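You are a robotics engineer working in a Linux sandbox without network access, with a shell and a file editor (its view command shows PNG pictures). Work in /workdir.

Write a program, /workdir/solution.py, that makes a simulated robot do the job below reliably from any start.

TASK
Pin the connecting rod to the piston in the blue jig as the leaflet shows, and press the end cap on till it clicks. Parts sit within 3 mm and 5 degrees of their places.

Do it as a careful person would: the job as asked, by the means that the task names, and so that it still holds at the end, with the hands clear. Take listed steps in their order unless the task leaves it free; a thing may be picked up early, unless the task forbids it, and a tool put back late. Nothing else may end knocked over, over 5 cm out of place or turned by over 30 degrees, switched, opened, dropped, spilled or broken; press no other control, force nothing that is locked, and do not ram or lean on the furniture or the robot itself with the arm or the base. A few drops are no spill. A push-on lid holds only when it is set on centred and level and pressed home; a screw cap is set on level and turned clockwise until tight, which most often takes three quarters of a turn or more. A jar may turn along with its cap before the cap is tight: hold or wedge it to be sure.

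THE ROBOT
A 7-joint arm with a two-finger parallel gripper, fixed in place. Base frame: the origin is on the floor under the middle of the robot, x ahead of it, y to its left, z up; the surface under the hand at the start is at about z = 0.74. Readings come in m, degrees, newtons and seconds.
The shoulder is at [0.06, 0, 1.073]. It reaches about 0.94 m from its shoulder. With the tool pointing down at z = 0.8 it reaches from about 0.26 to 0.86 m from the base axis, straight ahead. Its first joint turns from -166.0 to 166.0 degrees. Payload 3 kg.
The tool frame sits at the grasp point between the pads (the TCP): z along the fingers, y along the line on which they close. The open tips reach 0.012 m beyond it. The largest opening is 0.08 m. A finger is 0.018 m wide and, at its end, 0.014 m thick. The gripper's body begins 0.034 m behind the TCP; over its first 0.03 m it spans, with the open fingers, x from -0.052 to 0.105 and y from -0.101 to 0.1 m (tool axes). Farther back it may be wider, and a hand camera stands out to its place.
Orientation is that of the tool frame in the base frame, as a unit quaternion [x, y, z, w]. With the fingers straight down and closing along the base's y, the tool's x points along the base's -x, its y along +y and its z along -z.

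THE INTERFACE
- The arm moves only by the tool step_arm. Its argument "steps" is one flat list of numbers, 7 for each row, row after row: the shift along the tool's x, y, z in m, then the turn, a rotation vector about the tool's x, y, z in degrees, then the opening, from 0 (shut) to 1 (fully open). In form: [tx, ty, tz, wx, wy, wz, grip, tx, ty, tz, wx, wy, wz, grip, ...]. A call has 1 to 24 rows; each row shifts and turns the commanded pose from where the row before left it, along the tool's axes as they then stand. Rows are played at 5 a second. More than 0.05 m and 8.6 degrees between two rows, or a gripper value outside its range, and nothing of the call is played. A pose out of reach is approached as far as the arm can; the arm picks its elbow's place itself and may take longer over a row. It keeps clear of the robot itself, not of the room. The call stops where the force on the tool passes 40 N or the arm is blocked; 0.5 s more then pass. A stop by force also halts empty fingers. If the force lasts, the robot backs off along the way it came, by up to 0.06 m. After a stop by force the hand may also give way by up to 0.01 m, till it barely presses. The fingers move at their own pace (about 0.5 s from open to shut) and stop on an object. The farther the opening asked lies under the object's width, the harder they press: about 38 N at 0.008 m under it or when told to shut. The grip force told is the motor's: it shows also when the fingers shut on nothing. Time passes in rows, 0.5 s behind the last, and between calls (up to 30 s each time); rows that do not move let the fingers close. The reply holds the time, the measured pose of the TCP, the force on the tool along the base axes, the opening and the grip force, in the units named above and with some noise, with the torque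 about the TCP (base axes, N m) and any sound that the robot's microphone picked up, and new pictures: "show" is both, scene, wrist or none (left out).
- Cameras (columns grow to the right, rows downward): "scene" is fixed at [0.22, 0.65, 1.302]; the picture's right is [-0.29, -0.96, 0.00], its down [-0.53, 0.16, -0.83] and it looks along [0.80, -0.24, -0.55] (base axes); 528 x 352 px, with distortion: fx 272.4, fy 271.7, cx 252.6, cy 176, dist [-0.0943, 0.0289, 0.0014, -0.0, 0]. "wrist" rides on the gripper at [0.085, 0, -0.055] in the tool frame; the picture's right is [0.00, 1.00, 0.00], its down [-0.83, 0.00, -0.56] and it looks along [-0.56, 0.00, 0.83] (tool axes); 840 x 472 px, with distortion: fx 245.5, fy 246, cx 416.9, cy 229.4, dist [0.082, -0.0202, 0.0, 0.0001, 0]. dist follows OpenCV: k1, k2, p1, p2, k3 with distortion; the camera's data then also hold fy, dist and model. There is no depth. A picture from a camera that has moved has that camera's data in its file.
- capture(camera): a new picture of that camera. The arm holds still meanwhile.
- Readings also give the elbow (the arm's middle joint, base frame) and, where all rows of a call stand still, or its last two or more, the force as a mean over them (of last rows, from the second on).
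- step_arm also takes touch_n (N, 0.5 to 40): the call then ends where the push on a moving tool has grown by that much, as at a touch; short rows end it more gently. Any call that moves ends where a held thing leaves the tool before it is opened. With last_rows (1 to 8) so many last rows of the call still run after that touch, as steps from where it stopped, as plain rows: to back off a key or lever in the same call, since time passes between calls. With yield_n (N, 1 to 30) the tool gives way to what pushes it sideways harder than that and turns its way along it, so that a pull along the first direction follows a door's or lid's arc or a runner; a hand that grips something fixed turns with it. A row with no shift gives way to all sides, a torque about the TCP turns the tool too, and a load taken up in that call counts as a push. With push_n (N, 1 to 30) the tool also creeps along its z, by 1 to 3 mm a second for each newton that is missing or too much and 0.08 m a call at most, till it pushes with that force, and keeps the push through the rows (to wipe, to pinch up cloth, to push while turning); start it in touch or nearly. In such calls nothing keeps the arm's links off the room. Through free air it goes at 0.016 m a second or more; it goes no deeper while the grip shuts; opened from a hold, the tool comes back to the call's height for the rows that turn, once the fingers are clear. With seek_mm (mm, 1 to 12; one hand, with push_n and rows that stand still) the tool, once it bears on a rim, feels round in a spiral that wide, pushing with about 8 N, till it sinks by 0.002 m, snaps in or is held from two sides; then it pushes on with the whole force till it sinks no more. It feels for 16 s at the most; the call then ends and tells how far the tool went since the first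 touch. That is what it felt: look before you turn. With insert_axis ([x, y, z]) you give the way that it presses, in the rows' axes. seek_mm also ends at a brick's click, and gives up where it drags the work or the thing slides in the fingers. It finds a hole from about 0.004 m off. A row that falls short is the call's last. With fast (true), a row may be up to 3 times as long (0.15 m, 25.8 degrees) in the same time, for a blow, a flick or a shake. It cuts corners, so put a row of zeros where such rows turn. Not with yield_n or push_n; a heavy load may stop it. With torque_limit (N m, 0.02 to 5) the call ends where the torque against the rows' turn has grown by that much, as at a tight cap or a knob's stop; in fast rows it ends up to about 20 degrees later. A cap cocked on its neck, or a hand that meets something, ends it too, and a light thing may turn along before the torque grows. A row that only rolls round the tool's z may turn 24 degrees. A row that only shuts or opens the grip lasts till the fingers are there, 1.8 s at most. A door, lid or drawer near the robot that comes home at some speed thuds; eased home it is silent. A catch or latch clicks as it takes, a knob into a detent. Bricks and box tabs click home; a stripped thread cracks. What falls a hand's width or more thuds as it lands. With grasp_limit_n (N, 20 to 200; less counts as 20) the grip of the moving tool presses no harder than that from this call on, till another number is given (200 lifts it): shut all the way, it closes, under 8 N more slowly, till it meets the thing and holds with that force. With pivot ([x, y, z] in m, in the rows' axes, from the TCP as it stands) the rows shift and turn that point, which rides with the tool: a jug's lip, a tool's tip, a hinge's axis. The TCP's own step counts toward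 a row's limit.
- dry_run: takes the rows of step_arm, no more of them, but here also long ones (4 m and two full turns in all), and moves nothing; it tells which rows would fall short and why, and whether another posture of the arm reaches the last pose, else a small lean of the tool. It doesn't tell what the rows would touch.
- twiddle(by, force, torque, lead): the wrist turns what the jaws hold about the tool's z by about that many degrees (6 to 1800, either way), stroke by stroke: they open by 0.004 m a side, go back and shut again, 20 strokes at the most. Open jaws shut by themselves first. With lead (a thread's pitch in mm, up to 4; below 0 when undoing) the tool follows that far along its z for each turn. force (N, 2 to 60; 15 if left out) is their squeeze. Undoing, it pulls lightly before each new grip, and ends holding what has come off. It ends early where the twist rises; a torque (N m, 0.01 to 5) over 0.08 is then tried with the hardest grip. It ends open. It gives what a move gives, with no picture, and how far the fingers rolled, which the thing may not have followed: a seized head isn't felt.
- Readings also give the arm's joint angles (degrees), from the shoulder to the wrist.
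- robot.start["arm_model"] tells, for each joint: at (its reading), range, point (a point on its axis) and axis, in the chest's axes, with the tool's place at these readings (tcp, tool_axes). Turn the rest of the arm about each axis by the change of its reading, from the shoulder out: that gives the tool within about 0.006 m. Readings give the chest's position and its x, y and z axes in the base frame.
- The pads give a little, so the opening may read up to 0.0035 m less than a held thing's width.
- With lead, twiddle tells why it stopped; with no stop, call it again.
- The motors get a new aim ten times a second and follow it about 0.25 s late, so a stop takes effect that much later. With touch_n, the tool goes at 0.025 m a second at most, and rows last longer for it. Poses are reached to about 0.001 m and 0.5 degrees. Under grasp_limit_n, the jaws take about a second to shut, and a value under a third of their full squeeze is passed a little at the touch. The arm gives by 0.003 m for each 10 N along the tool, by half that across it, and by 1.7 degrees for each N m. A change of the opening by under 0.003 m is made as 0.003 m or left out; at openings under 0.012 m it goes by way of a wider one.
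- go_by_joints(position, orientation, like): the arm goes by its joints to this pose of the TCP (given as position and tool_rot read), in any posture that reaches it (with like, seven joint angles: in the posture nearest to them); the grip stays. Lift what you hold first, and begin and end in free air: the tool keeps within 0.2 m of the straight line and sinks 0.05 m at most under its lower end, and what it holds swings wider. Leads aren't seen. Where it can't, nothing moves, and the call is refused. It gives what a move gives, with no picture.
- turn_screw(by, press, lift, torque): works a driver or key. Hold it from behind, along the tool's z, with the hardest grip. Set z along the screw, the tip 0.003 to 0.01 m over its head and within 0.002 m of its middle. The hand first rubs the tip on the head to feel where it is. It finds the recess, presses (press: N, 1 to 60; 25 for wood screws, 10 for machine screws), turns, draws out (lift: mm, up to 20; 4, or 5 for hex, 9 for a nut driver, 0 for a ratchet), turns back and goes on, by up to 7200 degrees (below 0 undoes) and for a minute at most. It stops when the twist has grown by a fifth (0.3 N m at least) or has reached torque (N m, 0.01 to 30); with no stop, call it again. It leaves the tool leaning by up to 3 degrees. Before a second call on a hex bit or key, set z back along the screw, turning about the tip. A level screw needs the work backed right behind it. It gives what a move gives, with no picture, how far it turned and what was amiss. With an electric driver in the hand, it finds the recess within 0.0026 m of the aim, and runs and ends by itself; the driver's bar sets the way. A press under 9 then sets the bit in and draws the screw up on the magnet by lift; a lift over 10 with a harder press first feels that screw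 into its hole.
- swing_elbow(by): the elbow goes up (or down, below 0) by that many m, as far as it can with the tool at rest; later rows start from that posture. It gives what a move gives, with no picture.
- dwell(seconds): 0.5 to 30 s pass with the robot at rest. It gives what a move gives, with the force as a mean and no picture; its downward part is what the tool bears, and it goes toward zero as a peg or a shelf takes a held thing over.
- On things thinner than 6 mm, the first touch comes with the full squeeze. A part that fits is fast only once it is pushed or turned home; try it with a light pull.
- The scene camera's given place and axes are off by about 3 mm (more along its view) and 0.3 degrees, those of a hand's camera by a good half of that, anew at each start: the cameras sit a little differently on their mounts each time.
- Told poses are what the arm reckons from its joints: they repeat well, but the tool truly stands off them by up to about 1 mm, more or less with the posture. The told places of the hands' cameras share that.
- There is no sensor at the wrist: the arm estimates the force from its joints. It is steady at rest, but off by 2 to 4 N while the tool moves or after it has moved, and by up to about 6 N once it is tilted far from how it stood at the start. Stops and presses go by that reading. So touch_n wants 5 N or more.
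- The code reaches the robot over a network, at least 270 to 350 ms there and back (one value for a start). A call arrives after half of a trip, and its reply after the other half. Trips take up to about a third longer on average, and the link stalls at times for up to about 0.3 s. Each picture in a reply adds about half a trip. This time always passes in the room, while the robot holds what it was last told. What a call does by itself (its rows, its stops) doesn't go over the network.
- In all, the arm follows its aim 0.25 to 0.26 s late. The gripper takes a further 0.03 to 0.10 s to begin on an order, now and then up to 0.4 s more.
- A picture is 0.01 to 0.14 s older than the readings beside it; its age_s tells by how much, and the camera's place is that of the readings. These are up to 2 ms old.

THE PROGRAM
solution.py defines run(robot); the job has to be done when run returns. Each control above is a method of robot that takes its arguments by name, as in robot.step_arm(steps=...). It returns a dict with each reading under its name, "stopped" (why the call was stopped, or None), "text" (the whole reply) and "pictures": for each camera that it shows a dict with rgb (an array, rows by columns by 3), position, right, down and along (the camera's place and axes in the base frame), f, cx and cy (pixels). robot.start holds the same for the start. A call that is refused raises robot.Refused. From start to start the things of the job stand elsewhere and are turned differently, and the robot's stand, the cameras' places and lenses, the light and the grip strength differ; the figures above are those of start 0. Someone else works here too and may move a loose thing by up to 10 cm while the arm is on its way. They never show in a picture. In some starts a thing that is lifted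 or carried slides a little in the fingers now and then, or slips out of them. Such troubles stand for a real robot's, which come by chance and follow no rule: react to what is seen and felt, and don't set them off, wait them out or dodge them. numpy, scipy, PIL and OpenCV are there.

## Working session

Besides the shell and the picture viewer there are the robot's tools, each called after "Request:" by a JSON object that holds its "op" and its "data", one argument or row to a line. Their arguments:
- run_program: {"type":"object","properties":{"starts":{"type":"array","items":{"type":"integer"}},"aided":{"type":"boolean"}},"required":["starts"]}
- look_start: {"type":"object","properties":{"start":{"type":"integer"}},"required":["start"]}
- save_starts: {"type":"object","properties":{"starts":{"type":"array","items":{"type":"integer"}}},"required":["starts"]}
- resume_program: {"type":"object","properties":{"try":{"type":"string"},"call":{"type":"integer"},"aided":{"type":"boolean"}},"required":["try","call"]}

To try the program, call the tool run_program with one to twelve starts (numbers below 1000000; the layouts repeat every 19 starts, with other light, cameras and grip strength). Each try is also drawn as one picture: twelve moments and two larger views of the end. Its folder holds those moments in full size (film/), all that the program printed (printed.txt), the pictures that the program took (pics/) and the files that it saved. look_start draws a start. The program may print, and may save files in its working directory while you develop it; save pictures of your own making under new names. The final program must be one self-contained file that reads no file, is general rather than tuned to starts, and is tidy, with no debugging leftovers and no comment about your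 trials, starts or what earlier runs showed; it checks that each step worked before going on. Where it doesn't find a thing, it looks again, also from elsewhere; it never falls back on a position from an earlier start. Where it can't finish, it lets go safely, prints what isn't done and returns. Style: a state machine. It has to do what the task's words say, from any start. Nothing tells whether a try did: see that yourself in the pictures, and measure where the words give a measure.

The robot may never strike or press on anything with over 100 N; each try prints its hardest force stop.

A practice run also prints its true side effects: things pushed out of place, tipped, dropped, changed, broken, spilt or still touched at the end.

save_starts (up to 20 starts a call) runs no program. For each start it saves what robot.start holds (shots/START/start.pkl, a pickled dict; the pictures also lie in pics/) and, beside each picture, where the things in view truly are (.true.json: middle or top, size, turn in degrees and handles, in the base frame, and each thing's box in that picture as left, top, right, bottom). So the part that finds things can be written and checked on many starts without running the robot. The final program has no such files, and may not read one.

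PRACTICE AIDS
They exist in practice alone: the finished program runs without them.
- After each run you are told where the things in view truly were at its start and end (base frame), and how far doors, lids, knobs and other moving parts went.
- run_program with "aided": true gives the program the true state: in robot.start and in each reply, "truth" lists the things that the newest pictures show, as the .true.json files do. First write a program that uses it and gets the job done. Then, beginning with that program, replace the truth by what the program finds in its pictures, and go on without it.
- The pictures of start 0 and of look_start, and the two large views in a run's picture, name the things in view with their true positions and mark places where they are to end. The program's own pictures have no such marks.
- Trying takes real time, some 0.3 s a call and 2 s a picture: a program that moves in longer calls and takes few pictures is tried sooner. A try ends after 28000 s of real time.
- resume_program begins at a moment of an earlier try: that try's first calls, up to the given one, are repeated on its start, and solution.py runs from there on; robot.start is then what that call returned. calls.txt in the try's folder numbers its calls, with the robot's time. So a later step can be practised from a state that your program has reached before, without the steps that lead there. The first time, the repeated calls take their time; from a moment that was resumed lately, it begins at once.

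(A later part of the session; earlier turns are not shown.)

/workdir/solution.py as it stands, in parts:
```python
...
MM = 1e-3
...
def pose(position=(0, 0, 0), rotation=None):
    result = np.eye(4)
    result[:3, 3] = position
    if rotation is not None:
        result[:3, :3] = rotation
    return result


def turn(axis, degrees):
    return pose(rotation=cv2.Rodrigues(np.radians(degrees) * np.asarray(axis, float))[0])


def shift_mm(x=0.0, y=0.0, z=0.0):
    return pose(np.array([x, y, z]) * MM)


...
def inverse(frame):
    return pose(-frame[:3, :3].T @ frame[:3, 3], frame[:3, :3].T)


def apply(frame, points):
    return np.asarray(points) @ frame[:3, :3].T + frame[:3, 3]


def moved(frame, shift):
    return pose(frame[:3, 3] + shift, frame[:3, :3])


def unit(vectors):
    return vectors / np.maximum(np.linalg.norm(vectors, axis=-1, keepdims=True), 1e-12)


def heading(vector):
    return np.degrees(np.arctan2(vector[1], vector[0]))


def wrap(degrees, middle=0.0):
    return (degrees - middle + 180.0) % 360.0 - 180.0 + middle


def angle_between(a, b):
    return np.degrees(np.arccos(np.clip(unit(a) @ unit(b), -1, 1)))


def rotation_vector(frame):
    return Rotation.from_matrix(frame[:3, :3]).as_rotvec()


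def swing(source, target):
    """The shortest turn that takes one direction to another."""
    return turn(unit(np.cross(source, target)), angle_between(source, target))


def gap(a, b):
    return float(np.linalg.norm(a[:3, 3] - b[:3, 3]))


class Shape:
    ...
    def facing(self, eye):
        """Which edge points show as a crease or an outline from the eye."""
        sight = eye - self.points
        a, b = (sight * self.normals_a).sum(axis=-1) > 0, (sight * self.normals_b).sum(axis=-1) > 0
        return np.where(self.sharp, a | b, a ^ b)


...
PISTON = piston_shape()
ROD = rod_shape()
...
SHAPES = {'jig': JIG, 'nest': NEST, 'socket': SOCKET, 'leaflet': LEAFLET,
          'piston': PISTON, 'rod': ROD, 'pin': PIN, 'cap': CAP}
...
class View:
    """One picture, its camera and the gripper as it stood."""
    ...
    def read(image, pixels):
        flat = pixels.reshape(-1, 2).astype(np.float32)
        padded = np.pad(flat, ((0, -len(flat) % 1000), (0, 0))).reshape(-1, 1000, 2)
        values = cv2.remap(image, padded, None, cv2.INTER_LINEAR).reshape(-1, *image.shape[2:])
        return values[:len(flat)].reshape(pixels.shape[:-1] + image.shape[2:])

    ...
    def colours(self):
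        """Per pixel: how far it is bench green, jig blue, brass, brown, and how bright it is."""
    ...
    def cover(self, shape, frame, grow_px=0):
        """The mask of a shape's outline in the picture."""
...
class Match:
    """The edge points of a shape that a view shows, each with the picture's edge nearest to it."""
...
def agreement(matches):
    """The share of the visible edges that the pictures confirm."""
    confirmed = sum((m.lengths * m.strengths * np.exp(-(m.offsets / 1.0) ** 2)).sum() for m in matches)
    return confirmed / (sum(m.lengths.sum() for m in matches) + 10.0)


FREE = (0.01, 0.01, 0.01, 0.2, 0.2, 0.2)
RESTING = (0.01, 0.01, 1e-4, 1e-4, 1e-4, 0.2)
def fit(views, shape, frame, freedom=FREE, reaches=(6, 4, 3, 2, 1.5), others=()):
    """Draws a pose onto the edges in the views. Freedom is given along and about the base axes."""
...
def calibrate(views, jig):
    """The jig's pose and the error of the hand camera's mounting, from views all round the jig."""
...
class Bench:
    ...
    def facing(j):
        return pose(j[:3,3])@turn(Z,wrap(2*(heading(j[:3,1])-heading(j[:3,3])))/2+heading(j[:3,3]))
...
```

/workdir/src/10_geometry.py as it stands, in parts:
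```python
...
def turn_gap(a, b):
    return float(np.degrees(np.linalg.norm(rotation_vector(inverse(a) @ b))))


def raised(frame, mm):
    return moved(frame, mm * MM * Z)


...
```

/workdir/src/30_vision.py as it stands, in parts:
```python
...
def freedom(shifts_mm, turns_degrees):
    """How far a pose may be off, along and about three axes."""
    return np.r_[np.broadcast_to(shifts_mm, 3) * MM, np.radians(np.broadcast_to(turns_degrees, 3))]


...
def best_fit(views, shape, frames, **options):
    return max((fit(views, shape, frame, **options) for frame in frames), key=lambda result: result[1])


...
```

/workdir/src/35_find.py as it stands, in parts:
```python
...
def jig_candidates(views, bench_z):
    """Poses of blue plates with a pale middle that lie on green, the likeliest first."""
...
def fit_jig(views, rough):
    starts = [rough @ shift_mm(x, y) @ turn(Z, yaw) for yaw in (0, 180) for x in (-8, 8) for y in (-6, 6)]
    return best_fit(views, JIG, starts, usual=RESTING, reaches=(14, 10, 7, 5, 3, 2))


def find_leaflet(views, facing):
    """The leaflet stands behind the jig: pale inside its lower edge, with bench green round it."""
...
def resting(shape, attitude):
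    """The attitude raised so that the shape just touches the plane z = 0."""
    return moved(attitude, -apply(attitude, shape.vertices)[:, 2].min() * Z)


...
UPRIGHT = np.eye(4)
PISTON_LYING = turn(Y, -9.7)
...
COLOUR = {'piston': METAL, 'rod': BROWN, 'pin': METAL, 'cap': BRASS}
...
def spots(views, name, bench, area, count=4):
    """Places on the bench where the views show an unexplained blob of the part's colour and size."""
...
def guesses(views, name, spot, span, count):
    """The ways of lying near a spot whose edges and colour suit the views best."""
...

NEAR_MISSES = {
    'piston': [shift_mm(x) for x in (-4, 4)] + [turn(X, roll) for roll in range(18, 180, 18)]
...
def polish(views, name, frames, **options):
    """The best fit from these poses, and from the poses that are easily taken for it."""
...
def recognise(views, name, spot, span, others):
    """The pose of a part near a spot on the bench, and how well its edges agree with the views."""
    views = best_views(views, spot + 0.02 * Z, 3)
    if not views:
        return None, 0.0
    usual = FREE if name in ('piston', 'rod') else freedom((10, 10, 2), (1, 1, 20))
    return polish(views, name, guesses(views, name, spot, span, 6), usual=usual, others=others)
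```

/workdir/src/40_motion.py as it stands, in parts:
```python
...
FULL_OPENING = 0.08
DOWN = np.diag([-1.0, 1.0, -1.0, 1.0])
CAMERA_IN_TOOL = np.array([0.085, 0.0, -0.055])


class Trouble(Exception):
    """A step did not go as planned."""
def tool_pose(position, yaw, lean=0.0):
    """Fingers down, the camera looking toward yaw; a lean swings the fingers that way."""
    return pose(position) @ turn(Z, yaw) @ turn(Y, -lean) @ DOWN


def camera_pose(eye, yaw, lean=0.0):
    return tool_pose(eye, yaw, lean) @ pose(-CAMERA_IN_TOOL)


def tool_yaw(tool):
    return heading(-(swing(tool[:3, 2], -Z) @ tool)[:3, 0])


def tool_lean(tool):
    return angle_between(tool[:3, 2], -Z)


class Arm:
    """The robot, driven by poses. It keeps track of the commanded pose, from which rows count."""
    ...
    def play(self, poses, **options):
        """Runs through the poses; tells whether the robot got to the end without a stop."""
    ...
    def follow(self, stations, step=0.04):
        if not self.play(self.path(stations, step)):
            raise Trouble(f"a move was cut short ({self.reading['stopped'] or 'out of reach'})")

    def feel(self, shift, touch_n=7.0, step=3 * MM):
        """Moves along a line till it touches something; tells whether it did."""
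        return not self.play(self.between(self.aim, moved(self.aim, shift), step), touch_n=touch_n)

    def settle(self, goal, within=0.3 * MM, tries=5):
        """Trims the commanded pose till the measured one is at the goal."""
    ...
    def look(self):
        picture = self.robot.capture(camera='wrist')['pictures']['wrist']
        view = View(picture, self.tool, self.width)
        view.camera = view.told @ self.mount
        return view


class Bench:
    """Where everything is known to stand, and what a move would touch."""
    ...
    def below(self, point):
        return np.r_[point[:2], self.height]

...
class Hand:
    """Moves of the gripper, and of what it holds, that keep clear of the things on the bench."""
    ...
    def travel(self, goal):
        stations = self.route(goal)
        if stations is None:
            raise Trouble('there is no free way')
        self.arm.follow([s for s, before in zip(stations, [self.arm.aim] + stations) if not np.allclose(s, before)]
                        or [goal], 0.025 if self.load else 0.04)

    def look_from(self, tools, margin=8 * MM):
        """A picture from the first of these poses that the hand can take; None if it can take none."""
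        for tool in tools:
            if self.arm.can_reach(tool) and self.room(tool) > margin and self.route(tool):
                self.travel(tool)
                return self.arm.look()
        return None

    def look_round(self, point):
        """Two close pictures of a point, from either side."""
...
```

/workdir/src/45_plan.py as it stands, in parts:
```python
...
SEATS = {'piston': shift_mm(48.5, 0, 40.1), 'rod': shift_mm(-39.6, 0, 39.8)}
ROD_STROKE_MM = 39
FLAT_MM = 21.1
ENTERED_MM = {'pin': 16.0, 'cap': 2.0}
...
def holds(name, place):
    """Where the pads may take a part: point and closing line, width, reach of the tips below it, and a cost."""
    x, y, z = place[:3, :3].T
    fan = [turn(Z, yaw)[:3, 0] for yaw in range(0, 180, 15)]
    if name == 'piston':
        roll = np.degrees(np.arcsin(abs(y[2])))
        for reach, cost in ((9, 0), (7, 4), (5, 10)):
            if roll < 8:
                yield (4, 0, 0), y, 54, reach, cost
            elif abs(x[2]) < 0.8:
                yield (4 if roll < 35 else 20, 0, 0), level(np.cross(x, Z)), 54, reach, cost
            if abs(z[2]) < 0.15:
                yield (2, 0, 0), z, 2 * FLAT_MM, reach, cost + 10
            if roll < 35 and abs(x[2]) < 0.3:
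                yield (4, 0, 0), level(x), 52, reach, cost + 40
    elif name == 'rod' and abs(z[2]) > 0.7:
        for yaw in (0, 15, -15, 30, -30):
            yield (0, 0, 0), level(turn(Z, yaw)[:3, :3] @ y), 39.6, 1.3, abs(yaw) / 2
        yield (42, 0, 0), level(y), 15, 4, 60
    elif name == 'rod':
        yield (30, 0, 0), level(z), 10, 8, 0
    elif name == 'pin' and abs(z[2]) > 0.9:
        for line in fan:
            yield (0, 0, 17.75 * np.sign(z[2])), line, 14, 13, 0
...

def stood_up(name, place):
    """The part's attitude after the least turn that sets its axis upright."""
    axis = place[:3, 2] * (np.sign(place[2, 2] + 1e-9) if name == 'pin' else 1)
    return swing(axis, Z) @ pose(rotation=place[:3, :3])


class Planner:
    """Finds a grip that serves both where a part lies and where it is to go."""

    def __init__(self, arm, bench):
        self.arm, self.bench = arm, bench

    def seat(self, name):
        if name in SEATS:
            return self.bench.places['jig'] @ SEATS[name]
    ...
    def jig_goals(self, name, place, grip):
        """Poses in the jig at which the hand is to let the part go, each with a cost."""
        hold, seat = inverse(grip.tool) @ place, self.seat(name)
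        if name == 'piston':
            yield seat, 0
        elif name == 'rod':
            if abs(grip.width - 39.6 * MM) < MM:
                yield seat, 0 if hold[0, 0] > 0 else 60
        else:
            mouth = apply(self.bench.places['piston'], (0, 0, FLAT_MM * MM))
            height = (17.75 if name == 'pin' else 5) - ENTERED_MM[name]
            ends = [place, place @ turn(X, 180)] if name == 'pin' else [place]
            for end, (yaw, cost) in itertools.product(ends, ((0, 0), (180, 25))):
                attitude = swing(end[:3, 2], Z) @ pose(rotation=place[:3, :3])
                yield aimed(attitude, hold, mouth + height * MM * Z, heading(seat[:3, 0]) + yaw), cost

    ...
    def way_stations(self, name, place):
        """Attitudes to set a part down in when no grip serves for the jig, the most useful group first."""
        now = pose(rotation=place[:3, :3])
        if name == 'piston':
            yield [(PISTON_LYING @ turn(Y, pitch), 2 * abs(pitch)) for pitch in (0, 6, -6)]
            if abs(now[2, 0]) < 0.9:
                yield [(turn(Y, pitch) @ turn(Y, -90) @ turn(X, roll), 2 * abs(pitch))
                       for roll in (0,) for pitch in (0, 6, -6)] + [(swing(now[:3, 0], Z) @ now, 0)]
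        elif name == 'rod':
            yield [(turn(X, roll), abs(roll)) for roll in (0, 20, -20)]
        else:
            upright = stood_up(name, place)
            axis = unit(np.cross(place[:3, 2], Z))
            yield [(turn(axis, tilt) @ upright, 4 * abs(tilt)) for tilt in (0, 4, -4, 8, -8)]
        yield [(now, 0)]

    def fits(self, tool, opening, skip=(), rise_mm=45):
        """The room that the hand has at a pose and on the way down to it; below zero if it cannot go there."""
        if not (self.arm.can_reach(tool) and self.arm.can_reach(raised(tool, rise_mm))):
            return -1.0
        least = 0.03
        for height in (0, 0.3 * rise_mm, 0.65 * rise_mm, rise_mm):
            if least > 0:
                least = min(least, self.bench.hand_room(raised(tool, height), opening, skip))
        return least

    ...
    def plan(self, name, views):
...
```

```bash
cd /workdir && python - <<'E'
s=open('src/45_plan.py').read()
a=s.index('def stood_up('); b=s.index('class Planner')
s=s[:a]+'''def stood_up(place, axis, tilts):
    """The attitudes, with costs, after the least turn that sets an axis of a part upright or nearly so."""
    upright = swing(axis, Z) @ pose(rotation=place[:3, :3])
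    return [(turn(unit(np.cross(axis, Z)), tilt) @ upright, 4 * abs(tilt)) for tilt in tilts]


'''+s[b:]
s=s.replace('''            ends = [place, place @ turn(X, 180)] if name == 'pin' else [place]
            for end, (yaw, cost) in itertools.product(ends, ((0, 0), (180, 25))):
                attitude = swing(end[:3, 2], Z) @ pose(rotation=place[:3, :3])
''','''            for end, (yaw, cost) in itertools.product((1, -1) if name == 'pin' else (1,), ((0, 0), (180, 25))):
                attitude = swing(end * place[:3, 2], Z) @ pose(rotation=place[:3, :3])
''')
a=s.index("        now = pose(rotation=place[:3, :3])\n        if name == 'piston'"); b=s.index('    def fits(')
s=s[:a]+'''        if name == 'piston':
            yield [(PISTON_LYING @ turn(Y, pitch), 4 * abs(pitch)) for pitch in (0, 5, -5)]
            if abs(place[2, 0]) < 0.9:
                yield stood_up(place, place[:3, 0], (0, 5, -5))
        elif name == 'rod':
            yield [(turn(X, roll), abs(roll)) for roll in (0, 20, -20)]
        else:
            yield [attitude for end in ((1, -1) if name == 'pin' else (1,))
                   for attitude in stood_up(place, end * place[:3, 2], (0, -4, -8))]
        yield [(pose(rotation=place[:3, :3]), 0)]

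'''+s[b:]
open('src/45_plan.py','w').write(s)

s=open('src/40_motion.py').read()
s=s.rstrip()+'''

    def look_along(self, point, sights):
        """A picture of a point from the first of these places, given from the point, that the hand can take."""
        return self.look_from(
            (camera_pose(point + sight, heading(-sight) + yaw, angle_between(sight, Z) - CAMERA_LEAN + lean)
             for sight in sights for yaw in (0, 30, -30) for lean in (0, 14, -14)), 5 * MM)


'''
s=s.replace("CAMERA_IN_TOOL = np.array([0.085, 0.0, -0.055])\n","CAMERA_IN_TOOL = np.array([0.085, 0.0, -0.055])\nCAMERA_LEAN = 34\n")
open('src/40_motion.py','w').write(s)

s=open('src/35_find.py').read()
s=s.rstrip()+'''


def colour_share(views, name, place):
    """How much of a part's outline the views show in its colour."""
    masks = [view.cover(SHAPES[name], place) * view.open for view in views]
    coloured = sum((mask * view.colours[..., COLOUR[name]]).sum() for mask, view in zip(masks, views))
    return coloured / (sum(mask.sum() for mask in masks) + 1)


def measure_held(view, name, hold):
    """The pose of a part in the hand, which may have slid since it was last seen there."""
    shape, tool = SHAPES[name], view.tool
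    twisting = 2.0 if name in ('piston', 'rod') else 0.5
    still = fit([view], shape, tool @ hold, freedom((0.7, 0.4, 0.5), (twisting, 2, twisting)), axes=tool)
    slides = [shift_mm(x, 0, z) for x in (-4, 0, 4) for z in (-4, 0, 4, 8)] + [turn(Y, a) for a in (-24, -12, 12, 24)]
    slid = best_fit([view], shape, [tool @ slide @ hold for slide in slides],
                    usual=freedom((3, 0.4, 3), (twisting, 10, twisting)), axes=tool)
    place, quality = slid if slid[1] > still[1] + 0.08 else still
    return inverse(tool) @ place, quality


'''
open('src/35_find.py','w').write(s)
E
cat > src/50_job.py <<'E'
# ---------------------------------------------------------------- the job

BENCH_HEIGHT = 0.74
PARTS = ('piston', 'rod', 'pin', 'cap')
FIXTURES = {'nest': shift_mm(228.3), 'socket': shift_mm(-197.7, 35.2)}


class Job:
    """Each state is a method that does one step, checks it and returns the next state."""

    def __init__(self, robot):
        self.robot = robot
        self.arm = Arm(robot)
        self.bench = Bench(BENCH_HEIGHT)
        self.places = self.bench.places
        self.hand = Hand(self.arm, self.bench)
        self.planner = Planner(self.arm, self.bench)
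        self.todo = list(PARTS)
        self.overview = []
        self.move = None
        self.visits = collections.Counter()

    @property
    def part(self):
        return self.todo[0]

    def run(self):
        state = self.find_jig
        while state:
            state = self.step(state)

    def step(self, state):
        try:
            return state()
        except (Trouble, self.robot.Refused) as trouble:
            print(f'{state.__name__}: {trouble}')
            return self.recover

    def recover(self):
        return None

    # ---- getting to know the bench

    def face(self, jig):
        outward = heading(jig[:3, 3])
        self.bench.facing = pose(jig[:3, 3]) @ turn(Z, outward + wrap(2 * (heading(jig[:3, 1]) - outward)) / 2)

    def lookout(self, eye, yaw=0.0, lean=0.0):
        return camera_pose(apply(self.bench.facing, eye), heading(self.bench.facing[:3, 0]) + yaw, lean)

    def find_jig(self):
        pictures = self.robot.start['pictures']
        views = [View(pictures['scene']), View(pictures['wrist'], self.arm.tool, self.arm.width)]
        for rough in jig_candidates(views, self.bench.height):
            self.face(rough)
            view = self.hand.look_from(self.lookout((x, 0, 0.24)) for x in (-0.12, -0.18, -0.06))
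            jig, quality = fit_jig([view], rough) if view else (None, 0)
            if quality > 0.4:
                self.places['jig'] = jig
                self.face(jig)
                return self.survey
        raise Trouble('the jig is not in sight')

    def survey(self):
        near = [[self.lookout((-0.2, y, 0.28), 0, lean) for lean in (-15, -8, 0)] for y in (-0.2, 0, 0.2)]
        far = [[self.lookout((x, y, 0.26)) for x in np.arange(0.02, -0.14, -0.03)] for y in (0.22, 0, -0.22)]
        self.overview = [view for view in map(self.hand.look_from, near + far) if view]
        leaflet, merit = find_leaflet(self.overview, self.bench.facing)
        if merit > 0.5:
            self.places['leaflet'] = leaflet
        return self.find_parts if 'nest' in self.places else self.calibrate_camera

    def calibrate_camera(self):
        views = [self.hand.look_from(self.lookout(np.subtract(eye, (back, 0, 0)), yaw, lean * (1 - back / 0.1))
                                     for back in (0, 0.02, 0.04, 0.06, 0.08))
                 for eye, yaw, lean in (((0, 0.09, 0.17), -85, 0), ((-0.14, 0, 0.15), 0, 22),
                                        ((-0.03, 0, 0.19), 0, -25), ((0, -0.09, 0.17), 90, 0))]
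        self.overview += [view for view in views if view]
        jig, self.arm.mount, quality = calibrate(self.overview, self.places['jig'])
        if quality < 0.4:
            raise Trouble('the views of the jig do not agree')
        self.places['jig'], self.bench.height = jig, jig[2, 3]
        for name, offset in FIXTURES.items():
            self.places[name] = fit(self.overview, SHAPES[name], jig @ offset, RESTING, (8, 5, 3, 2))[0]
        return self.find_parts

    def find_parts(self):
        for name in self.todo:
            self.places.pop(name, None)
        for name in ('piston', 'rod', 'cap', 'pin'):
            if name in self.todo:
                span = 0.015 if name in ('piston', 'rod') else 0.006
                found = [recognise(self.overview, name, spot, span, self.bench.others())
                         for spot in spots(self.overview, name, self.bench, (self.bench.facing, 0.36, 0.5), 3)]
                found = [(quality * colour_share(self.overview, name, place), place) for place, quality in found if quality]
                if found:
                    self.places[name] = max(found, key=lambda item: item[0])[1]
        return self.locate

    # ---- taking a part

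    def middle(self, name):
        return apply(self.places[name], SHAPES[name].middle)

    def locate(self):
        name = self.part
        if name not in self.places:
            return self.survey
        views, others = self.hand.look_round(self.middle(name)), self.bench.others(name)
        found = [polish(views, name, [self.places[name]], usual=LOOSE[name], others=others),
                 recognise(views, name, self.bench.below(self.places[name][:3, 3]), 0.012, others)]
        place, quality = max(found, key=lambda item: item[1])
        if quality < 0.4 or colour_share(views, name, place) < 0.4:
            return self.survey
        self.places[name], self.views = place, views
        return self.find_circlip if name == 'piston' else self.choose_grip

    def find_circlip(self):
        return self.choose_grip

    def choose_grip(self):
        self.move = self.planner.plan(self.part, self.overview)
        return self.pick

    def pick(self):
        name, grip = self.part, self.move.grip
        self.hand.travel(raised(grip.tool, 45))
        self.arm.grip(self.move.opening)
        above = self.arm.look()
        place, quality = fit([above], SHAPES[name], self.places[name], freedom((1.5, 1.5, 0.3), 1),
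                             others=self.bench.others(name))
        if quality < 0.35 or gap(place, self.places[name]) > 2.5 * MM:
            return self.locate
        tool = moved(grip.tool, (place - self.places[name])[:3, 3])
        self.arm.settle(raised(tool, 45), 0.6 * MM)
        if self.arm.feel(-45 * MM * Z, 8, 5 * MM):
            raise Trouble(f'the fingers met something on the way to the {name}')
        self.arm.settle(tool)
        place, quality = fit([above, self.arm.look()], SHAPES[name], place, freedom(1, 1),
                             others=self.bench.others(name))
        self.arm.grip(0)
        if abs(self.arm.width - grip.width + 1.5 * MM) > 3.5 * MM:
            raise Trouble(f'the fingers did not close on the {name}')
        self.hand.load, self.hand.hold = name, inverse(self.arm.tool) @ place
        centre = apply(inverse(grip.tool) @ self.places.pop(name), SHAPES[name].middle)
        self.hand.hold[1, 3] += centre[1] - apply(self.hand.hold, SHAPES[name].middle)[1]
        self.arm.follow([raised(self.arm.aim, 30)], 0.01)
        self.measure_load()
        if not self.move.into_jig:
            return self.set_aside
        return {'piston': self.lay_piston, 'rod': self.lay_rod, 'pin': self.insert_pin, 'cap': self.set_cap}[name]

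    def measure_load(self):
        view = self.arm.look()
        self.hand.hold, quality = measure_held(view, self.part, self.hand.hold)
        if quality < 0.25 or self.arm.width < 5 * MM:
            raise Trouble(f'the {self.part} is not in the hand')
        return view

    def holding_at(self, place):
        return place @ inverse(self.hand.hold)

    def line_up(self, base, relative, within=0.35 * MM):
        """Brings the load to a pose given from a thing on the bench, seeing both in the same picture."""
        for _ in range(5):
            view = self.measure_load()
            others = self.bench.others(base) + [(SHAPES[self.part], self.arm.tool @ self.hand.hold)]
            seen = fit([view], SHAPES[base], self.places[base], freedom((1, 1, 0.3), 0.2), (3, 2, 1.5), others)[0]
            wanted = self.holding_at(seen @ relative)
            if gap(self.arm.tool, wanted) < within and turn_gap(self.arm.tool, wanted) < 0.5:
                break
            self.arm.follow([self.arm.aim @ inverse(self.arm.tool) @ wanted], 0.005)
            self.arm.settle(wanted)
        return wanted

    def let_go(self, rise_mm=45):
        self.places[self.part] = self.arm.tool @ self.hand.hold
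        self.hand.load = None
        self.arm.grip(self.move.grip.width + 8 * MM)
        self.arm.follow([raised(self.arm.aim, rise_mm)], 0.01)
        self.arm.grip(FULL_OPENING)

    def set_aside(self):
        self.hand.travel(self.holding_at(raised(self.move.goal, 20)))
        self.measure_load()
        self.arm.follow([self.holding_at(raised(self.move.goal, 6))], 0.01)
        self.arm.feel(-12 * MM * Z, 6, 1.5 * MM)
        self.let_go()
        return self.locate

    # ---- the four steps of the leaflet

    def lay_piston(self):
        seat = SEATS['piston']
        self.hand.travel(self.holding_at(raised(self.places['jig'] @ seat, 30)))
        self.line_up('jig', shift_mm(-0.5, 0, 7) @ seat)
        self.arm.feel(-10 * MM * Z, 6, 1.5 * MM)
        self.let_go()
        return self.check_piston

    def off_seat(self, name):
        return inverse(self.planner.seat(name)) @ self.places[name]

    def check_piston(self):
        views = self.hand.look_round(self.middle('piston'))
        self.places['piston'], quality = fit(views, PISTON, self.planner.seat('piston'), freedom(2, 3))
        off = self.off_seat('piston')
        if quality < 0.4 or gap(off, UPRIGHT) > 1.5 * MM or turn_gap(off, UPRIGHT) > 2.5:
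            return self.locate
        self.todo.pop(0)
        return self.locate

    def lay_rod(self):
        start = shift_mm(-ROD_STROKE_MM) @ SEATS['rod']
        self.hand.travel(self.holding_at(raised(self.places['jig'] @ start, 30)))
        self.line_up('jig', shift_mm(z=7) @ start)
        self.arm.feel(-10 * MM * Z, 6, 1.5 * MM)
        return self.slide_rod

    def slide_rod(self):
        along = self.places['jig'][:3, 0]
        self.line_up('jig', shift_mm(-ROD_STROKE_MM) @ SEATS['rod'])
        self.arm.feel((ROD_STROKE_MM + 3) * MM * along, 8, 2 * MM)
        self.line_up('jig', SEATS['rod'])
        self.let_go()
        return self.check_rod

    def check_rod(self):
        views = self.hand.look_round(self.middle('rod'))
        self.places['rod'], quality = fit(views, ROD, self.places['rod'], freedom((3, 3, 1), (1, 1, 3)),
                                          others=self.bench.others('rod'))
        eye = apply(inverse(self.places['piston']) @ self.places['rod'], (88 * MM, 0, 0))
        if quality < 0.4 or np.linalg.norm(eye[:2]) > 1.5 * MM:
            return self.locate
        self.todo.pop(0)
        return self.locate

    def insert_pin(self):
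        goal = inverse(self.places['piston']) @ self.move.goal
        self.hand.travel(self.holding_at(raised(self.move.goal, ENTERED_MM['pin'] + 15)))
        self.line_up('piston', raised(goal, ENTERED_MM['pin'] + 2.5), 0.25 * MM)
        if self.arm.feel(-(ENTERED_MM['pin'] + 7) * MM * Z, 9, 1.5 * MM):
            raise Trouble('the pin does not go in')
        self.let_go()
        return self.check_pin

    def check_pin(self):
        views = self.hand.look_round(self.middle('piston') + 0.02 * Z)
        self.places['pin'] = self.planner.seat('pin')
        self.todo.pop(0)
        return self.locate

    def set_cap(self):
        goal = inverse(self.places['piston']) @ self.move.goal
        self.hand.travel(self.holding_at(raised(self.move.goal, 18)))
        self.line_up('piston', raised(goal, ENTERED_MM['cap'] + 2.5), 0.25 * MM)
        self.arm.feel(-6 * MM * Z, 6, 1 * MM)
        self.let_go(20)
        return self.press_cap

    def press_cap(self):
        self.arm.look()
        self.arm.grip(0)
        top = apply(self.places['piston'], (0, 0, (FLAT_MM + 12 + 15) * MM))
        self.arm.follow([tool_pose(top, tool_yaw(self.arm.aim))], 0.01)
        self.arm.feel(-20 * MM * Z, 25, 1 * MM)
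        self.arm.follow([raised(self.arm.aim, 40)], 0.01)
        self.arm.grip(FULL_OPENING)
        self.hand.look_round(self.middle('piston') + 0.02 * Z)
        return None


def run(robot):
    Job(robot).run()
E
python - <<'E'
s=open('/workdir/src/35_find.py').read()
s=s.replace('''    usual = FREE if name in ('piston', 'rod') else freedom((10, 10, 2), (1, 1, 20))
    return polish(views, name, guesses(views, name, spot, span, 6), usual=usual, others=others)''','''    return polish(views, name, guesses(views, name, spot, span, 6), usual=LOOSE[name], others=others)''')
s=s.replace("NEAR_MISSES = {","LOOSE = {'piston': FREE, 'rod': FREE, 'pin': freedom((10, 10, 2), (1, 1, 20)), 'cap': freedom((10, 10, 2), (1, 1, 20))}\nNEAR_MISSES = {")
open('/workdir/src/35_find.py','w').write(s)
E
cat > dev/debug.py <<'E'


# ======== development hooks (never part of the final file)
import pickle, time, traceback, re
np.set_printoptions(suppress=True, precision=2, linewidth=200)
NM = dict(piston='piston', rod='connecting rod', pin='piston pin', cap='end cap')
LOG, TRUTH, STATE = [], {}, ['']
def six(f): return np.r_[f[:3, 3] / MM, np.degrees(rotation_vector(f))].round(2)
class Spy:
    def __init__(self, robot):
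        self.r, self.start, self.Refused, self.n = robot, robot.start, robot.Refused, 0
    def __getattr__(self, name):
        def call(**k):
            out = getattr(self.r, name)(**k); self.n += 1
            for t in out.get('truth') or []: TRUTH[t['name']] = t
            if name != 'capture' and name != 'dry_run':
                snd = out.get('sound') or out.get('heard') or ''
                extra = {a: b for a, b in out.items() if a not in ('stopped','text','time_s','position','tool_rot','ft_force','torque','grip_width','grasp_force','joint angles','elbow','chest position','chest axes','pictures','truth','mean force')}
                if out['stopped'] or extra or len(k) > 1:
                    print(f"    #{self.n} t={out['time_s']}", {a: b for a, b in k.items() if a != 'steps'}, 'STOP' if out['stopped'] else '', out['stopped'] or '', out['position'], out['ft_force'], out['grip_width'], extra or '')
            self.last = out
            return out
        return call
def _look(self):
    picture = self.robot.capture(camera='wrist')['pictures']['wrist']
    view = View(picture, self.tool, self.width); view.camera = view.told @ self.mount
    LOG.append(dict(n=self.robot.n, state=STATE[0], pic=picture, tool=self.tool, width=self.width, mount=self.mount, places=dict(JOB[0].places), load=JOB[0].hand.load, hold=JOB[0].hand.hold, truth=dict(TRUTH)))
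    return view
Arm.look = _look
JOB = [None]
_step = Job.step
def step(self, state):
    STATE[0] = state.__name__ + ':' + (self.todo[0] if self.todo else '')
    t = time.process_time(); print(f"[{STATE[0]}] #{self.robot.n} t={self.arm.reading['time_s']}")
    out = _step(self, state)
    if time.process_time() - t > 4: print('    cpu', round(time.process_time() - t, 1))
    if state.__name__ == 'calibrate_camera': print('    mount', six(self.arm.mount), 'jig', six(self.places['jig']))
    if state.__name__ in ('find_parts', 'locate'):
        for n in self.todo if state.__name__ == 'find_parts' else self.todo[:1]:
            if n in self.places: print('    ', n, self.middle(n) / MM, 'tilt', round(angle_between(self.places[n][:3, 2], Z), 1), 'yaw', round(heading(self.places[n][:3, 0])), *(['err', (self.middle(n) - TRUTH[NM[n]]['centre']) / MM, TRUTH[NM[n]]['tilt']] if NM[n] in TRUTH else []))
    if state.__name__ == 'choose_grip' and self.move:
        m = self.move; t = m.goal @ inverse(self.places[self.part]) @ m.grip.tool
        print('    move', 'JIG' if m.into_jig else 'aside', 'open', round(m.opening / MM), 'w', round(m.grip.width / MM), 'pick yaw/lean', round(tool_yaw(m.grip.tool)), round(tool_lean(m.grip.tool)), 'goal', t[:3, 3] / MM, round(tool_yaw(t)), round(tool_lean(t)))
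    if state.__name__ in ('check_piston', 'check_rod'):
        n = state.__name__[6:]
        if n in self.places: print('    off seat', six(self.off_seat(n)))
    return out
Job.step = step
_mh = measure_held
def measure_held(view, name, hold, *a, **k):
    out = _mh(view, name, hold, *a, **k)
    print('    held', f'#{JOB[0].robot.n}', 'q', round(out[1], 2), 'at', out[0][:3, 3] / MM, 'change', np.r_[(out[0] - hold)[:3, 3] / MM, np.degrees(rotation_vector(out[0] @ inverse(hold)))], 'w', round(view.opening / MM, 1))
    return out
_cs = colour_share
def colour_share(views, name, place):
    out = _cs(views, name, place)
    if STATE[0].startswith('locate'): print('    colour', round(float(out), 2), 'q', round(agreement([Match(v, SHAPES[name], place, 2.0, JOB[0].bench.others(name)) for v in views]), 2))
    return out
exec(EXTRA)
def run(robot):
    JOB[0] = Job(Spy(robot))
    try:
        JOB[0].run()
    except Exception:
        print(traceback.format_exc())
    for e in LOG: e['pic'] = {k: v for k, v in e['pic'].items() if k != 'rgb'}
    pickle.dump(LOG, open('log.pkl', 'wb'))
E
cat > dev/extra_circlip.py <<'E'
def find_circlip(self):
    place=self.places['piston']
    if (place[2,2]>0)!=(TRUTH['piston']['tilt']<90): self.places['piston']=place=place@turn(X,180)
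    if not self.visits['c']:
        self.visits['c']=1
        s=np.sign(place[2,2])
        for az in (0,90,180,270):
            self.hand.look_along(apply(place,(0,0,s*0.021)),[place[:3,:3]@(turn(Z,az+d)@turn(Y,28))[:3,2]*(1,1,s)*r for r in (0.06,0.075) for d in (0,25,-25)])
    return self.choose_grip
Job.find_circlip=find_circlip
E
cat > build.sh <<'E'
#!/bin/bash
# build.sh -> final ; build.sh dev [extra] -> with hooks
cd /workdir
cat src/[1-5]*.py > solution.py
if [ "$1" = dev ]; then
  { echo; echo "EXTRA = r'''"; [ -n "$2" ] && cat dev/extra_$2.py; echo "'''"; cat dev/debug.py; } >> solution.py
fi
python -m py_compile solution.py
E
chmod +x build.sh; ./build.sh dev circlip
```

```text
(no output)
```

Request:
{"op": "run_program", "data": {
  "starts": [6],
  "aided": true
}}

```text
start 6: the program ran to its end; ended at 114 s after 51 calls; force stops 0; side effects: none; picture: runs/009_start6/film.png
truly, at the start (base frame, m): piston middle [0.709, 0.147, 0.765], turned 4.0 degrees; connecting rod middle [0.388, -0.091, 0.748], turned -172.0 degrees; piston pin middle [0.679, 0.074, 0.758], turned -14.0 degrees; end cap middle [0.722, 0.018, 0.745], turned 133.0 degrees
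truly, at the end (base frame, m): piston middle [0.717, 0.136, 0.765], turned 27.0 degrees; connecting rod middle [0.388, -0.091, 0.748], turned -172.0 degrees; piston pin middle [0.679, 0.074, 0.758], turned -14.0 degrees; end cap middle [0.722, 0.018, 0.745], turned 133.0 degrees; leaflet middle [0.899, 0.124, 0.873], turned -98.0 degrees
] 0.0801 {"joints allow a turn about the tool's z of": [170.0, -220.0]}
    #34 t=82.3 {}   [0.7046, 0.0965, 0.7768] [0.8, 0.2, -0.8] 0.0801 {"joints allow a turn about the tool's z of": [40.0, -350.0]}
[choose_grip:piston] #35 t=82.3
    move JIG open 76 w 54 pick yaw/lean -176 8 goal [585.13 134.17 783.89] 90 2
[pick:piston] #35 t=82.3
    #36 t=89.0 {}   [0.7072, 0.1221, 0.84] [0.3, 1.6, 1.1] 0.0801 {"joints allow a turn about the tool's z of": [180.0, -200.0]}
    #37 t=94.4 {}   [0.709, 0.1456, 0.8154] [0.3, 0.9, 1.6] 0.0801 {"joints allow a turn about the tool's z of": [310.0, -60.0]}
    #38 t=95.9 {}   [0.709, 0.1455, 0.8155] [0.6, 0.9, 1.7] 0.076 {"joints allow a turn about the tool's z of": [310.0, -60.0]}
    #40 t=97.7 {}   [0.7103, 0.1465, 0.8141] [0.6, 0.9, 0.3] 0.076 {"joints allow a turn about the tool's z of": [310.0, -60.0]}
    #41 t=100.6 {'touch_n': 8}   [0.7102, 0.1466, 0.7688] [1.0, 0.6, 2.0] 0.076 {"joints allow a turn about the tool's z of": [310.0, -60.0]}
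    #42 t=101.8 {}   [0.7101, 0.1464, 0.7686] [0.9, 0.6, 2.2] 0.076 {"joints allow a turn about the tool's z of": [310.0, -60.0]}
    #43 t=103.2 {}   [0.7105, 0.1456, 0.7699] [1.1, 1.4, 0.7] 0.076 {"joints allow a turn about the tool's z of": [320.0, -60.0]}
    #44 t=104.5 {}   [0.7098, 0.1466, 0.769] [1.2, 1.0, 0.5] 0.076 {"joints allow a turn about the tool's z of": [310.0, -60.0]}
    #45 t=105.8 {}   [0.7104, 0.1456, 0.7687] [0.6, 1.0, -0.2] 0.076 {"joints allow a turn about the tool's z of": [310.0, -60.0]}
    #46 t=107.1 {}   [0.7099, 0.1465, 0.77] [0.4, 0.5, -0.5] 0.076 {"joints allow a turn about the tool's z of": [310.0, -60.0]}
    #48 t=109.4 {}   [0.71, 0.1462, 0.77] [0.6, 0.8, 0.4] 0.0536 {"joints allow a turn about the tool's z of": [310.0, -60.0]}
    #49 t=111.3 {}   [0.71, 0.1462, 0.7999] [-1.3, 1.0, -1.7] 0.0536 {"joints allow a turn about the tool's z of": [310.0, -60.0]}
    held #50 q 0.75 at [4.09 0.58 4.98] change [-0.34  0.54  0.07 -0.39 -0.13 -0.06] w 53.6
[lay_piston:piston] #50 t=111.3
    #51 t=113.8 {} STOP stopped in row 4: the held thing left the tool; the commanded pose is now the measured one [0.7029, 0.1457, 0.84] [-0.1, 0.1, 1.3] 0.0 {"joints allow a turn about the tool's z of": [310.0, -70.0], 'stopped in row 4': 'the held thing left the tool; the commanded pose is now the measured one'}
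lay_piston: a move was cut short (stopped in row 4: the held thing left the tool; the commanded pose is now the measured one)
[recover:piston] #51 t=113.8
```

```bash
cd /workdir && sed -i "s/'truth','mean force')}/'truth','mean force') and not a.startswith(('joints allow','stopped in'))}/" dev/debug.py && grep -v '^    #' runs/009_start6/printed.txt; ls runs/009_start6/film
```

```text
[find_jig:piston] #0 t=0.0
[survey:piston] #2 t=4.3
[calibrate_camera:piston] #14 t=21.7
    mount [-0.63  1.6  -0.47 -0.1   0.26  0.21] jig [585.23  81.46 739.56  -0.09  -0.23  89.95]
[find_parts:piston] #22 t=39.4
    cpu 11.8
     piston [709.43 146.33 764.91] tilt 9.9 yaw -176 err [ 0.43 -0.67 -0.09] 10
     rod [388.22 -92.14 747.41] tilt 0.4 yaw 8 err [ 0.22 -1.14 -0.59] 0
     pin [679.04  72.54 757.39] tilt 0.1 yaw 1 err [ 0.04 -1.46 -0.61] 0
     cap [721.33  16.52 743.71] tilt 0.2 yaw 2 err [-0.67 -1.48 -1.29] 0
[locate:piston] #22 t=39.4
    colour 0.89 q 0.81
     piston [709.2  146.33 765.14] tilt 9.6 yaw -176 err [ 0.2  -0.67  0.14] 10
[find_circlip:piston] #26 t=57.5
[choose_grip:piston] #35 t=82.3
    move JIG open 76 w 54 pick yaw/lean -176 8 goal [585.13 134.17 783.89] 90 2
[pick:piston] #35 t=82.3
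    held #50 q 0.75 at [4.09 0.58 4.98] change [-0.34  0.54  0.07 -0.39 -0.13 -0.06] w 53.6
[lay_piston:piston] #50 t=111.3
lay_piston: a move was cut short (stopped in row 4: the held thing left the tool; the commanded pose is now the measured one)
[recover:piston] #51 t=113.8
00_0s.png
01_13s.png
02_19s.png
03_32s.png
04_39s.png
05_63s.png
06_70s.png
07_82s.png
08_89s.png
09_101s.png
10_107s.png
11_114s.png
```

View /workdir/runs/009_start6/film.png

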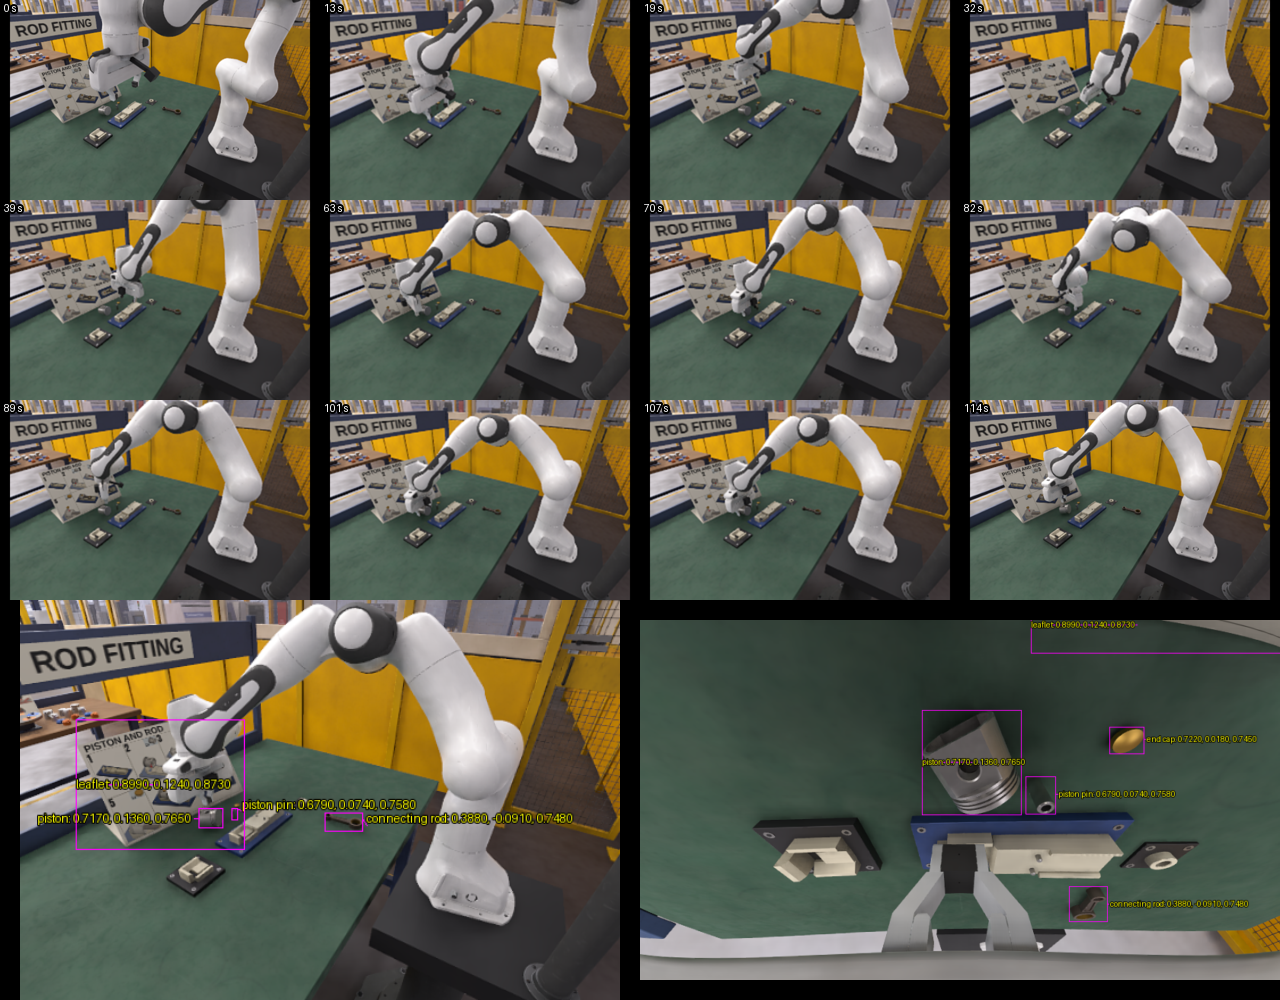

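```bash
cd /workdir && python - <<'E'
s=open('src/50_job.py').read()
s=s.replace('''    def recover(self):
        return None
''','''    def recover(self):
        self.visits['trouble'] += 1
        if self.visits['trouble'] > 5:
            return None
        if self.hand.load and self.arm.width < 5 * MM:
            place = self.arm.tool @ self.hand.hold
            self.places[self.part] = moved(resting(SHAPES[self.part], pose(rotation=place[:3, :3])), self.bench.below(place[:3, 3]))
            self.hand.load = None
        if self.hand.load:
            return None
        self.arm.grip(max(self.arm.width + 8 * MM, self.arm.opening))
        self.arm.follow([raised(self.arm.aim, 45)], 0.01)
        self.arm.grip(FULL_OPENING)
        return self.locate
''')
open('src/50_job.py','w').write(s)
E
cat > dev/extra_fine.py <<'E'
def find_jig(self):
    arm=self.arm
    rng=np.random.default_rng(0)
    base=tool_pose((0.6,0.13,0.88),90)
    arm.follow([base])
    def err(g): return np.r_[(arm.tool-g)[:3,3]/MM, np.degrees(rotation_vector(arm.tool@inverse(g)))].round(2)
    print('still')
    for i in range(4):
        arm.play([arm.aim]); print(err(base))
    for ax in (Y,X,Z):
        print('ramp',ax)
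        for d in [0.2]*10+[-0.2]*12:
            arm.play([moved(arm.aim,d*MM*ax)]); print(round((arm.aim-base)[:3,3]@ax/MM,2),err(base))
    print('approach from above')
    for i in range(10):
        g=moved(base,rng.uniform(-2,2,3)*MM)
        arm.follow([raised(g,10),g],0.003); print(err(g))
    return None
Job.find_jig=find_jig
E
./build.sh dev fine
```

```text
(no output)
```

Request:
{"op": "run_program", "data": {
  "starts": [4]
}}

```text
start 4: the program ran to its end; ended at 105 s after 81 calls; force stops 0; side effects: none; picture: runs/010_start4/film.png
truly, at the start (base frame, m): piston middle [0.432, 0.192, 0.765], turned 61.0 degrees; connecting rod middle [0.436, 0.113, 0.748], turned -8.0 degrees; piston pin middle [0.681, 0.102, 0.758], turned -16.0 degrees; end cap middle [0.674, -0.165, 0.745], turned -61.0 degrees
truly, at the end (base frame, m): piston middle [0.432, 0.192, 0.765], turned 61.0 degrees; connecting rod middle [0.436, 0.113, 0.748], turned -8.0 degrees; piston pin middle [0.681, 0.102, 0.758], turned -16.0 degrees; leaflet middle [0.921, 0.023, 0.873], turned -93.0 degrees
16]
0.4 [-0.3  -0.2  -0.2   0.24 -0.08 -0.16]
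0.2 [-0.3  -0.2  -0.2   0.24 -0.08 -0.16]
0.0 [-0.3  -0.2  -0.2   0.24 -0.08 -0.16]
-0.2 [-0.3  -0.2  -0.2   0.24 -0.08 -0.16]
-0.4 [-0.3  -0.2  -0.2   0.24 -0.08 -0.16]
ramp [1. 0. 0.]
0.2 [-0.3  -0.2  -0.2   0.24 -0.08 -0.16]
0.4 [-0.3  -0.2  -0.2   0.24 -0.08 -0.16]
0.6 [ 0.6  -0.7   0.    0.24 -0.08 -0.16]
0.8 [ 0.5  -0.6   0.    0.24 -0.08 -0.16]
1.0 [ 0.5  -0.6   0.    0.24 -0.08 -0.16]
1.2 [ 0.5  -0.7   0.    0.24 -0.08 -0.16]
1.4 [ 0.5  -0.6   0.    0.24 -0.08 -0.16]
1.6 [ 0.5  -0.6   0.    0.24 -0.08 -0.16]
1.8 [ 1.3  -0.5   0.1   0.24 -0.08 -0.16]
2.0 [ 1.3  -0.5   0.1   0.24 -0.08 -0.16]
1.8 [ 1.3  -0.5   0.1   0.24 -0.08 -0.16]
1.6 [ 1.3  -0.5   0.1   0.24 -0.08 -0.16]
1.4 [ 1.3  -0.5   0.1   0.24 -0.08 -0.16]
1.2 [ 1.3  -0.5   0.1   0.24 -0.08 -0.16]
1.0 [ 1.3  -0.5   0.1   0.24 -0.08 -0.16]
0.8 [ 0.5  -0.7   0.1   0.24 -0.08 -0.16]
0.6 [ 0.5  -0.8   0.    0.24 -0.08 -0.16]
0.4 [ 0.5  -0.8   0.    0.24 -0.08 -0.16]
0.2 [-0.2   0.1   0.    0.24 -0.08 -0.16]
0.0 [-0.2   0.1  -0.1   0.24 -0.08 -0.16]
-0.2 [-0.2   0.1  -0.1   0.24 -0.08 -0.16]
-0.4 [-0.9  -0.9   0.1   0.24 -0.08 -0.16]
ramp [0. 0. 1.]
0.2 [-0.9  -0.9   0.    0.24 -0.08 -0.16]
0.4 [-0.9  -0.9   0.1   0.24 -0.08 -0.16]
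0.6 [-0.9  -0.7   1.2   0.24 -0.08 -0.16]
0.8 [-0.9  -0.7   1.    0.24 -0.08 -0.16]
1.0 [-0.9  -0.7   1.1   0.24 -0.08 -0.16]
1.2 [-0.9  -0.7   1.1   0.24 -0.08 -0.16]
1.4 [-0.9  -0.7   1.    0.24 -0.08 -0.16]
1.6 [-0.8  -0.5   2.2   0.24 -0.08 -0.16]
1.8 [-0.8  -0.5   2.    0.24 -0.08 -0.16]
2.0 [-0.8  -0.5   2.1   0.24 -0.08 -0.16]
1.8 [-0.8  -0.5   2.1   0.24 -0.08 -0.16]
1.6 [-0.8  -0.5   2.1   0.24 -0.08 -0.16]
1.4 [-0.8  -0.5   2.1   0.24 -0.08 -0.16]
1.2 [-0.9  -0.8   0.6   0.24 -0.08 -0.16]
1.0 [-0.9  -0.8   0.8   0.24 -0.08 -0.16]
0.8 [-0.9  -0.8   0.8   0.24 -0.08 -0.16]
0.6 [-0.9  -0.8   0.8   0.24 -0.08 -0.16]
0.4 [-0.9  -0.8   0.8   0.24 -0.08 -0.16]
0.2 [-0.8  -0.8   0.    0.24 -0.08 -0.16]
0.0 [-0.8  -0.8   0.2   0.24 -0.08 -0.16]
-0.2 [-0.8  -0.8   0.2   0.24 -0.08 -0.16]
-0.4 [-0.8  -0.8   0.2   0.24 -0.08 -0.16]
approach from above
[-0.45 -0.58  0.64  0.24 -0.08 -0.16]
[-0.77 -0.15  0.15  0.24 -0.08 -0.16]
[-0.73 -0.32 -0.27  0.24 -0.08 -0.16]
[-0.54 -0.56  0.19  0.24 -0.08 -0.16]
[-0.73 -0.23  0.08  0.24 -0.08 -0.16]
[-1.    0.15  0.03  0.24 -0.08 -0.16]
[-0.5  -0.09 -0.31  0.24 -0.08 -0.16]
[-0.8  -0.28 -0.69  0.24 -0.08 -0.16]
[-0.66 -0.43  0.11  0.24 -0.08 -0.16]
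[-0.32 -0.24  0.5   0.24 -0.08 -0.16]
```

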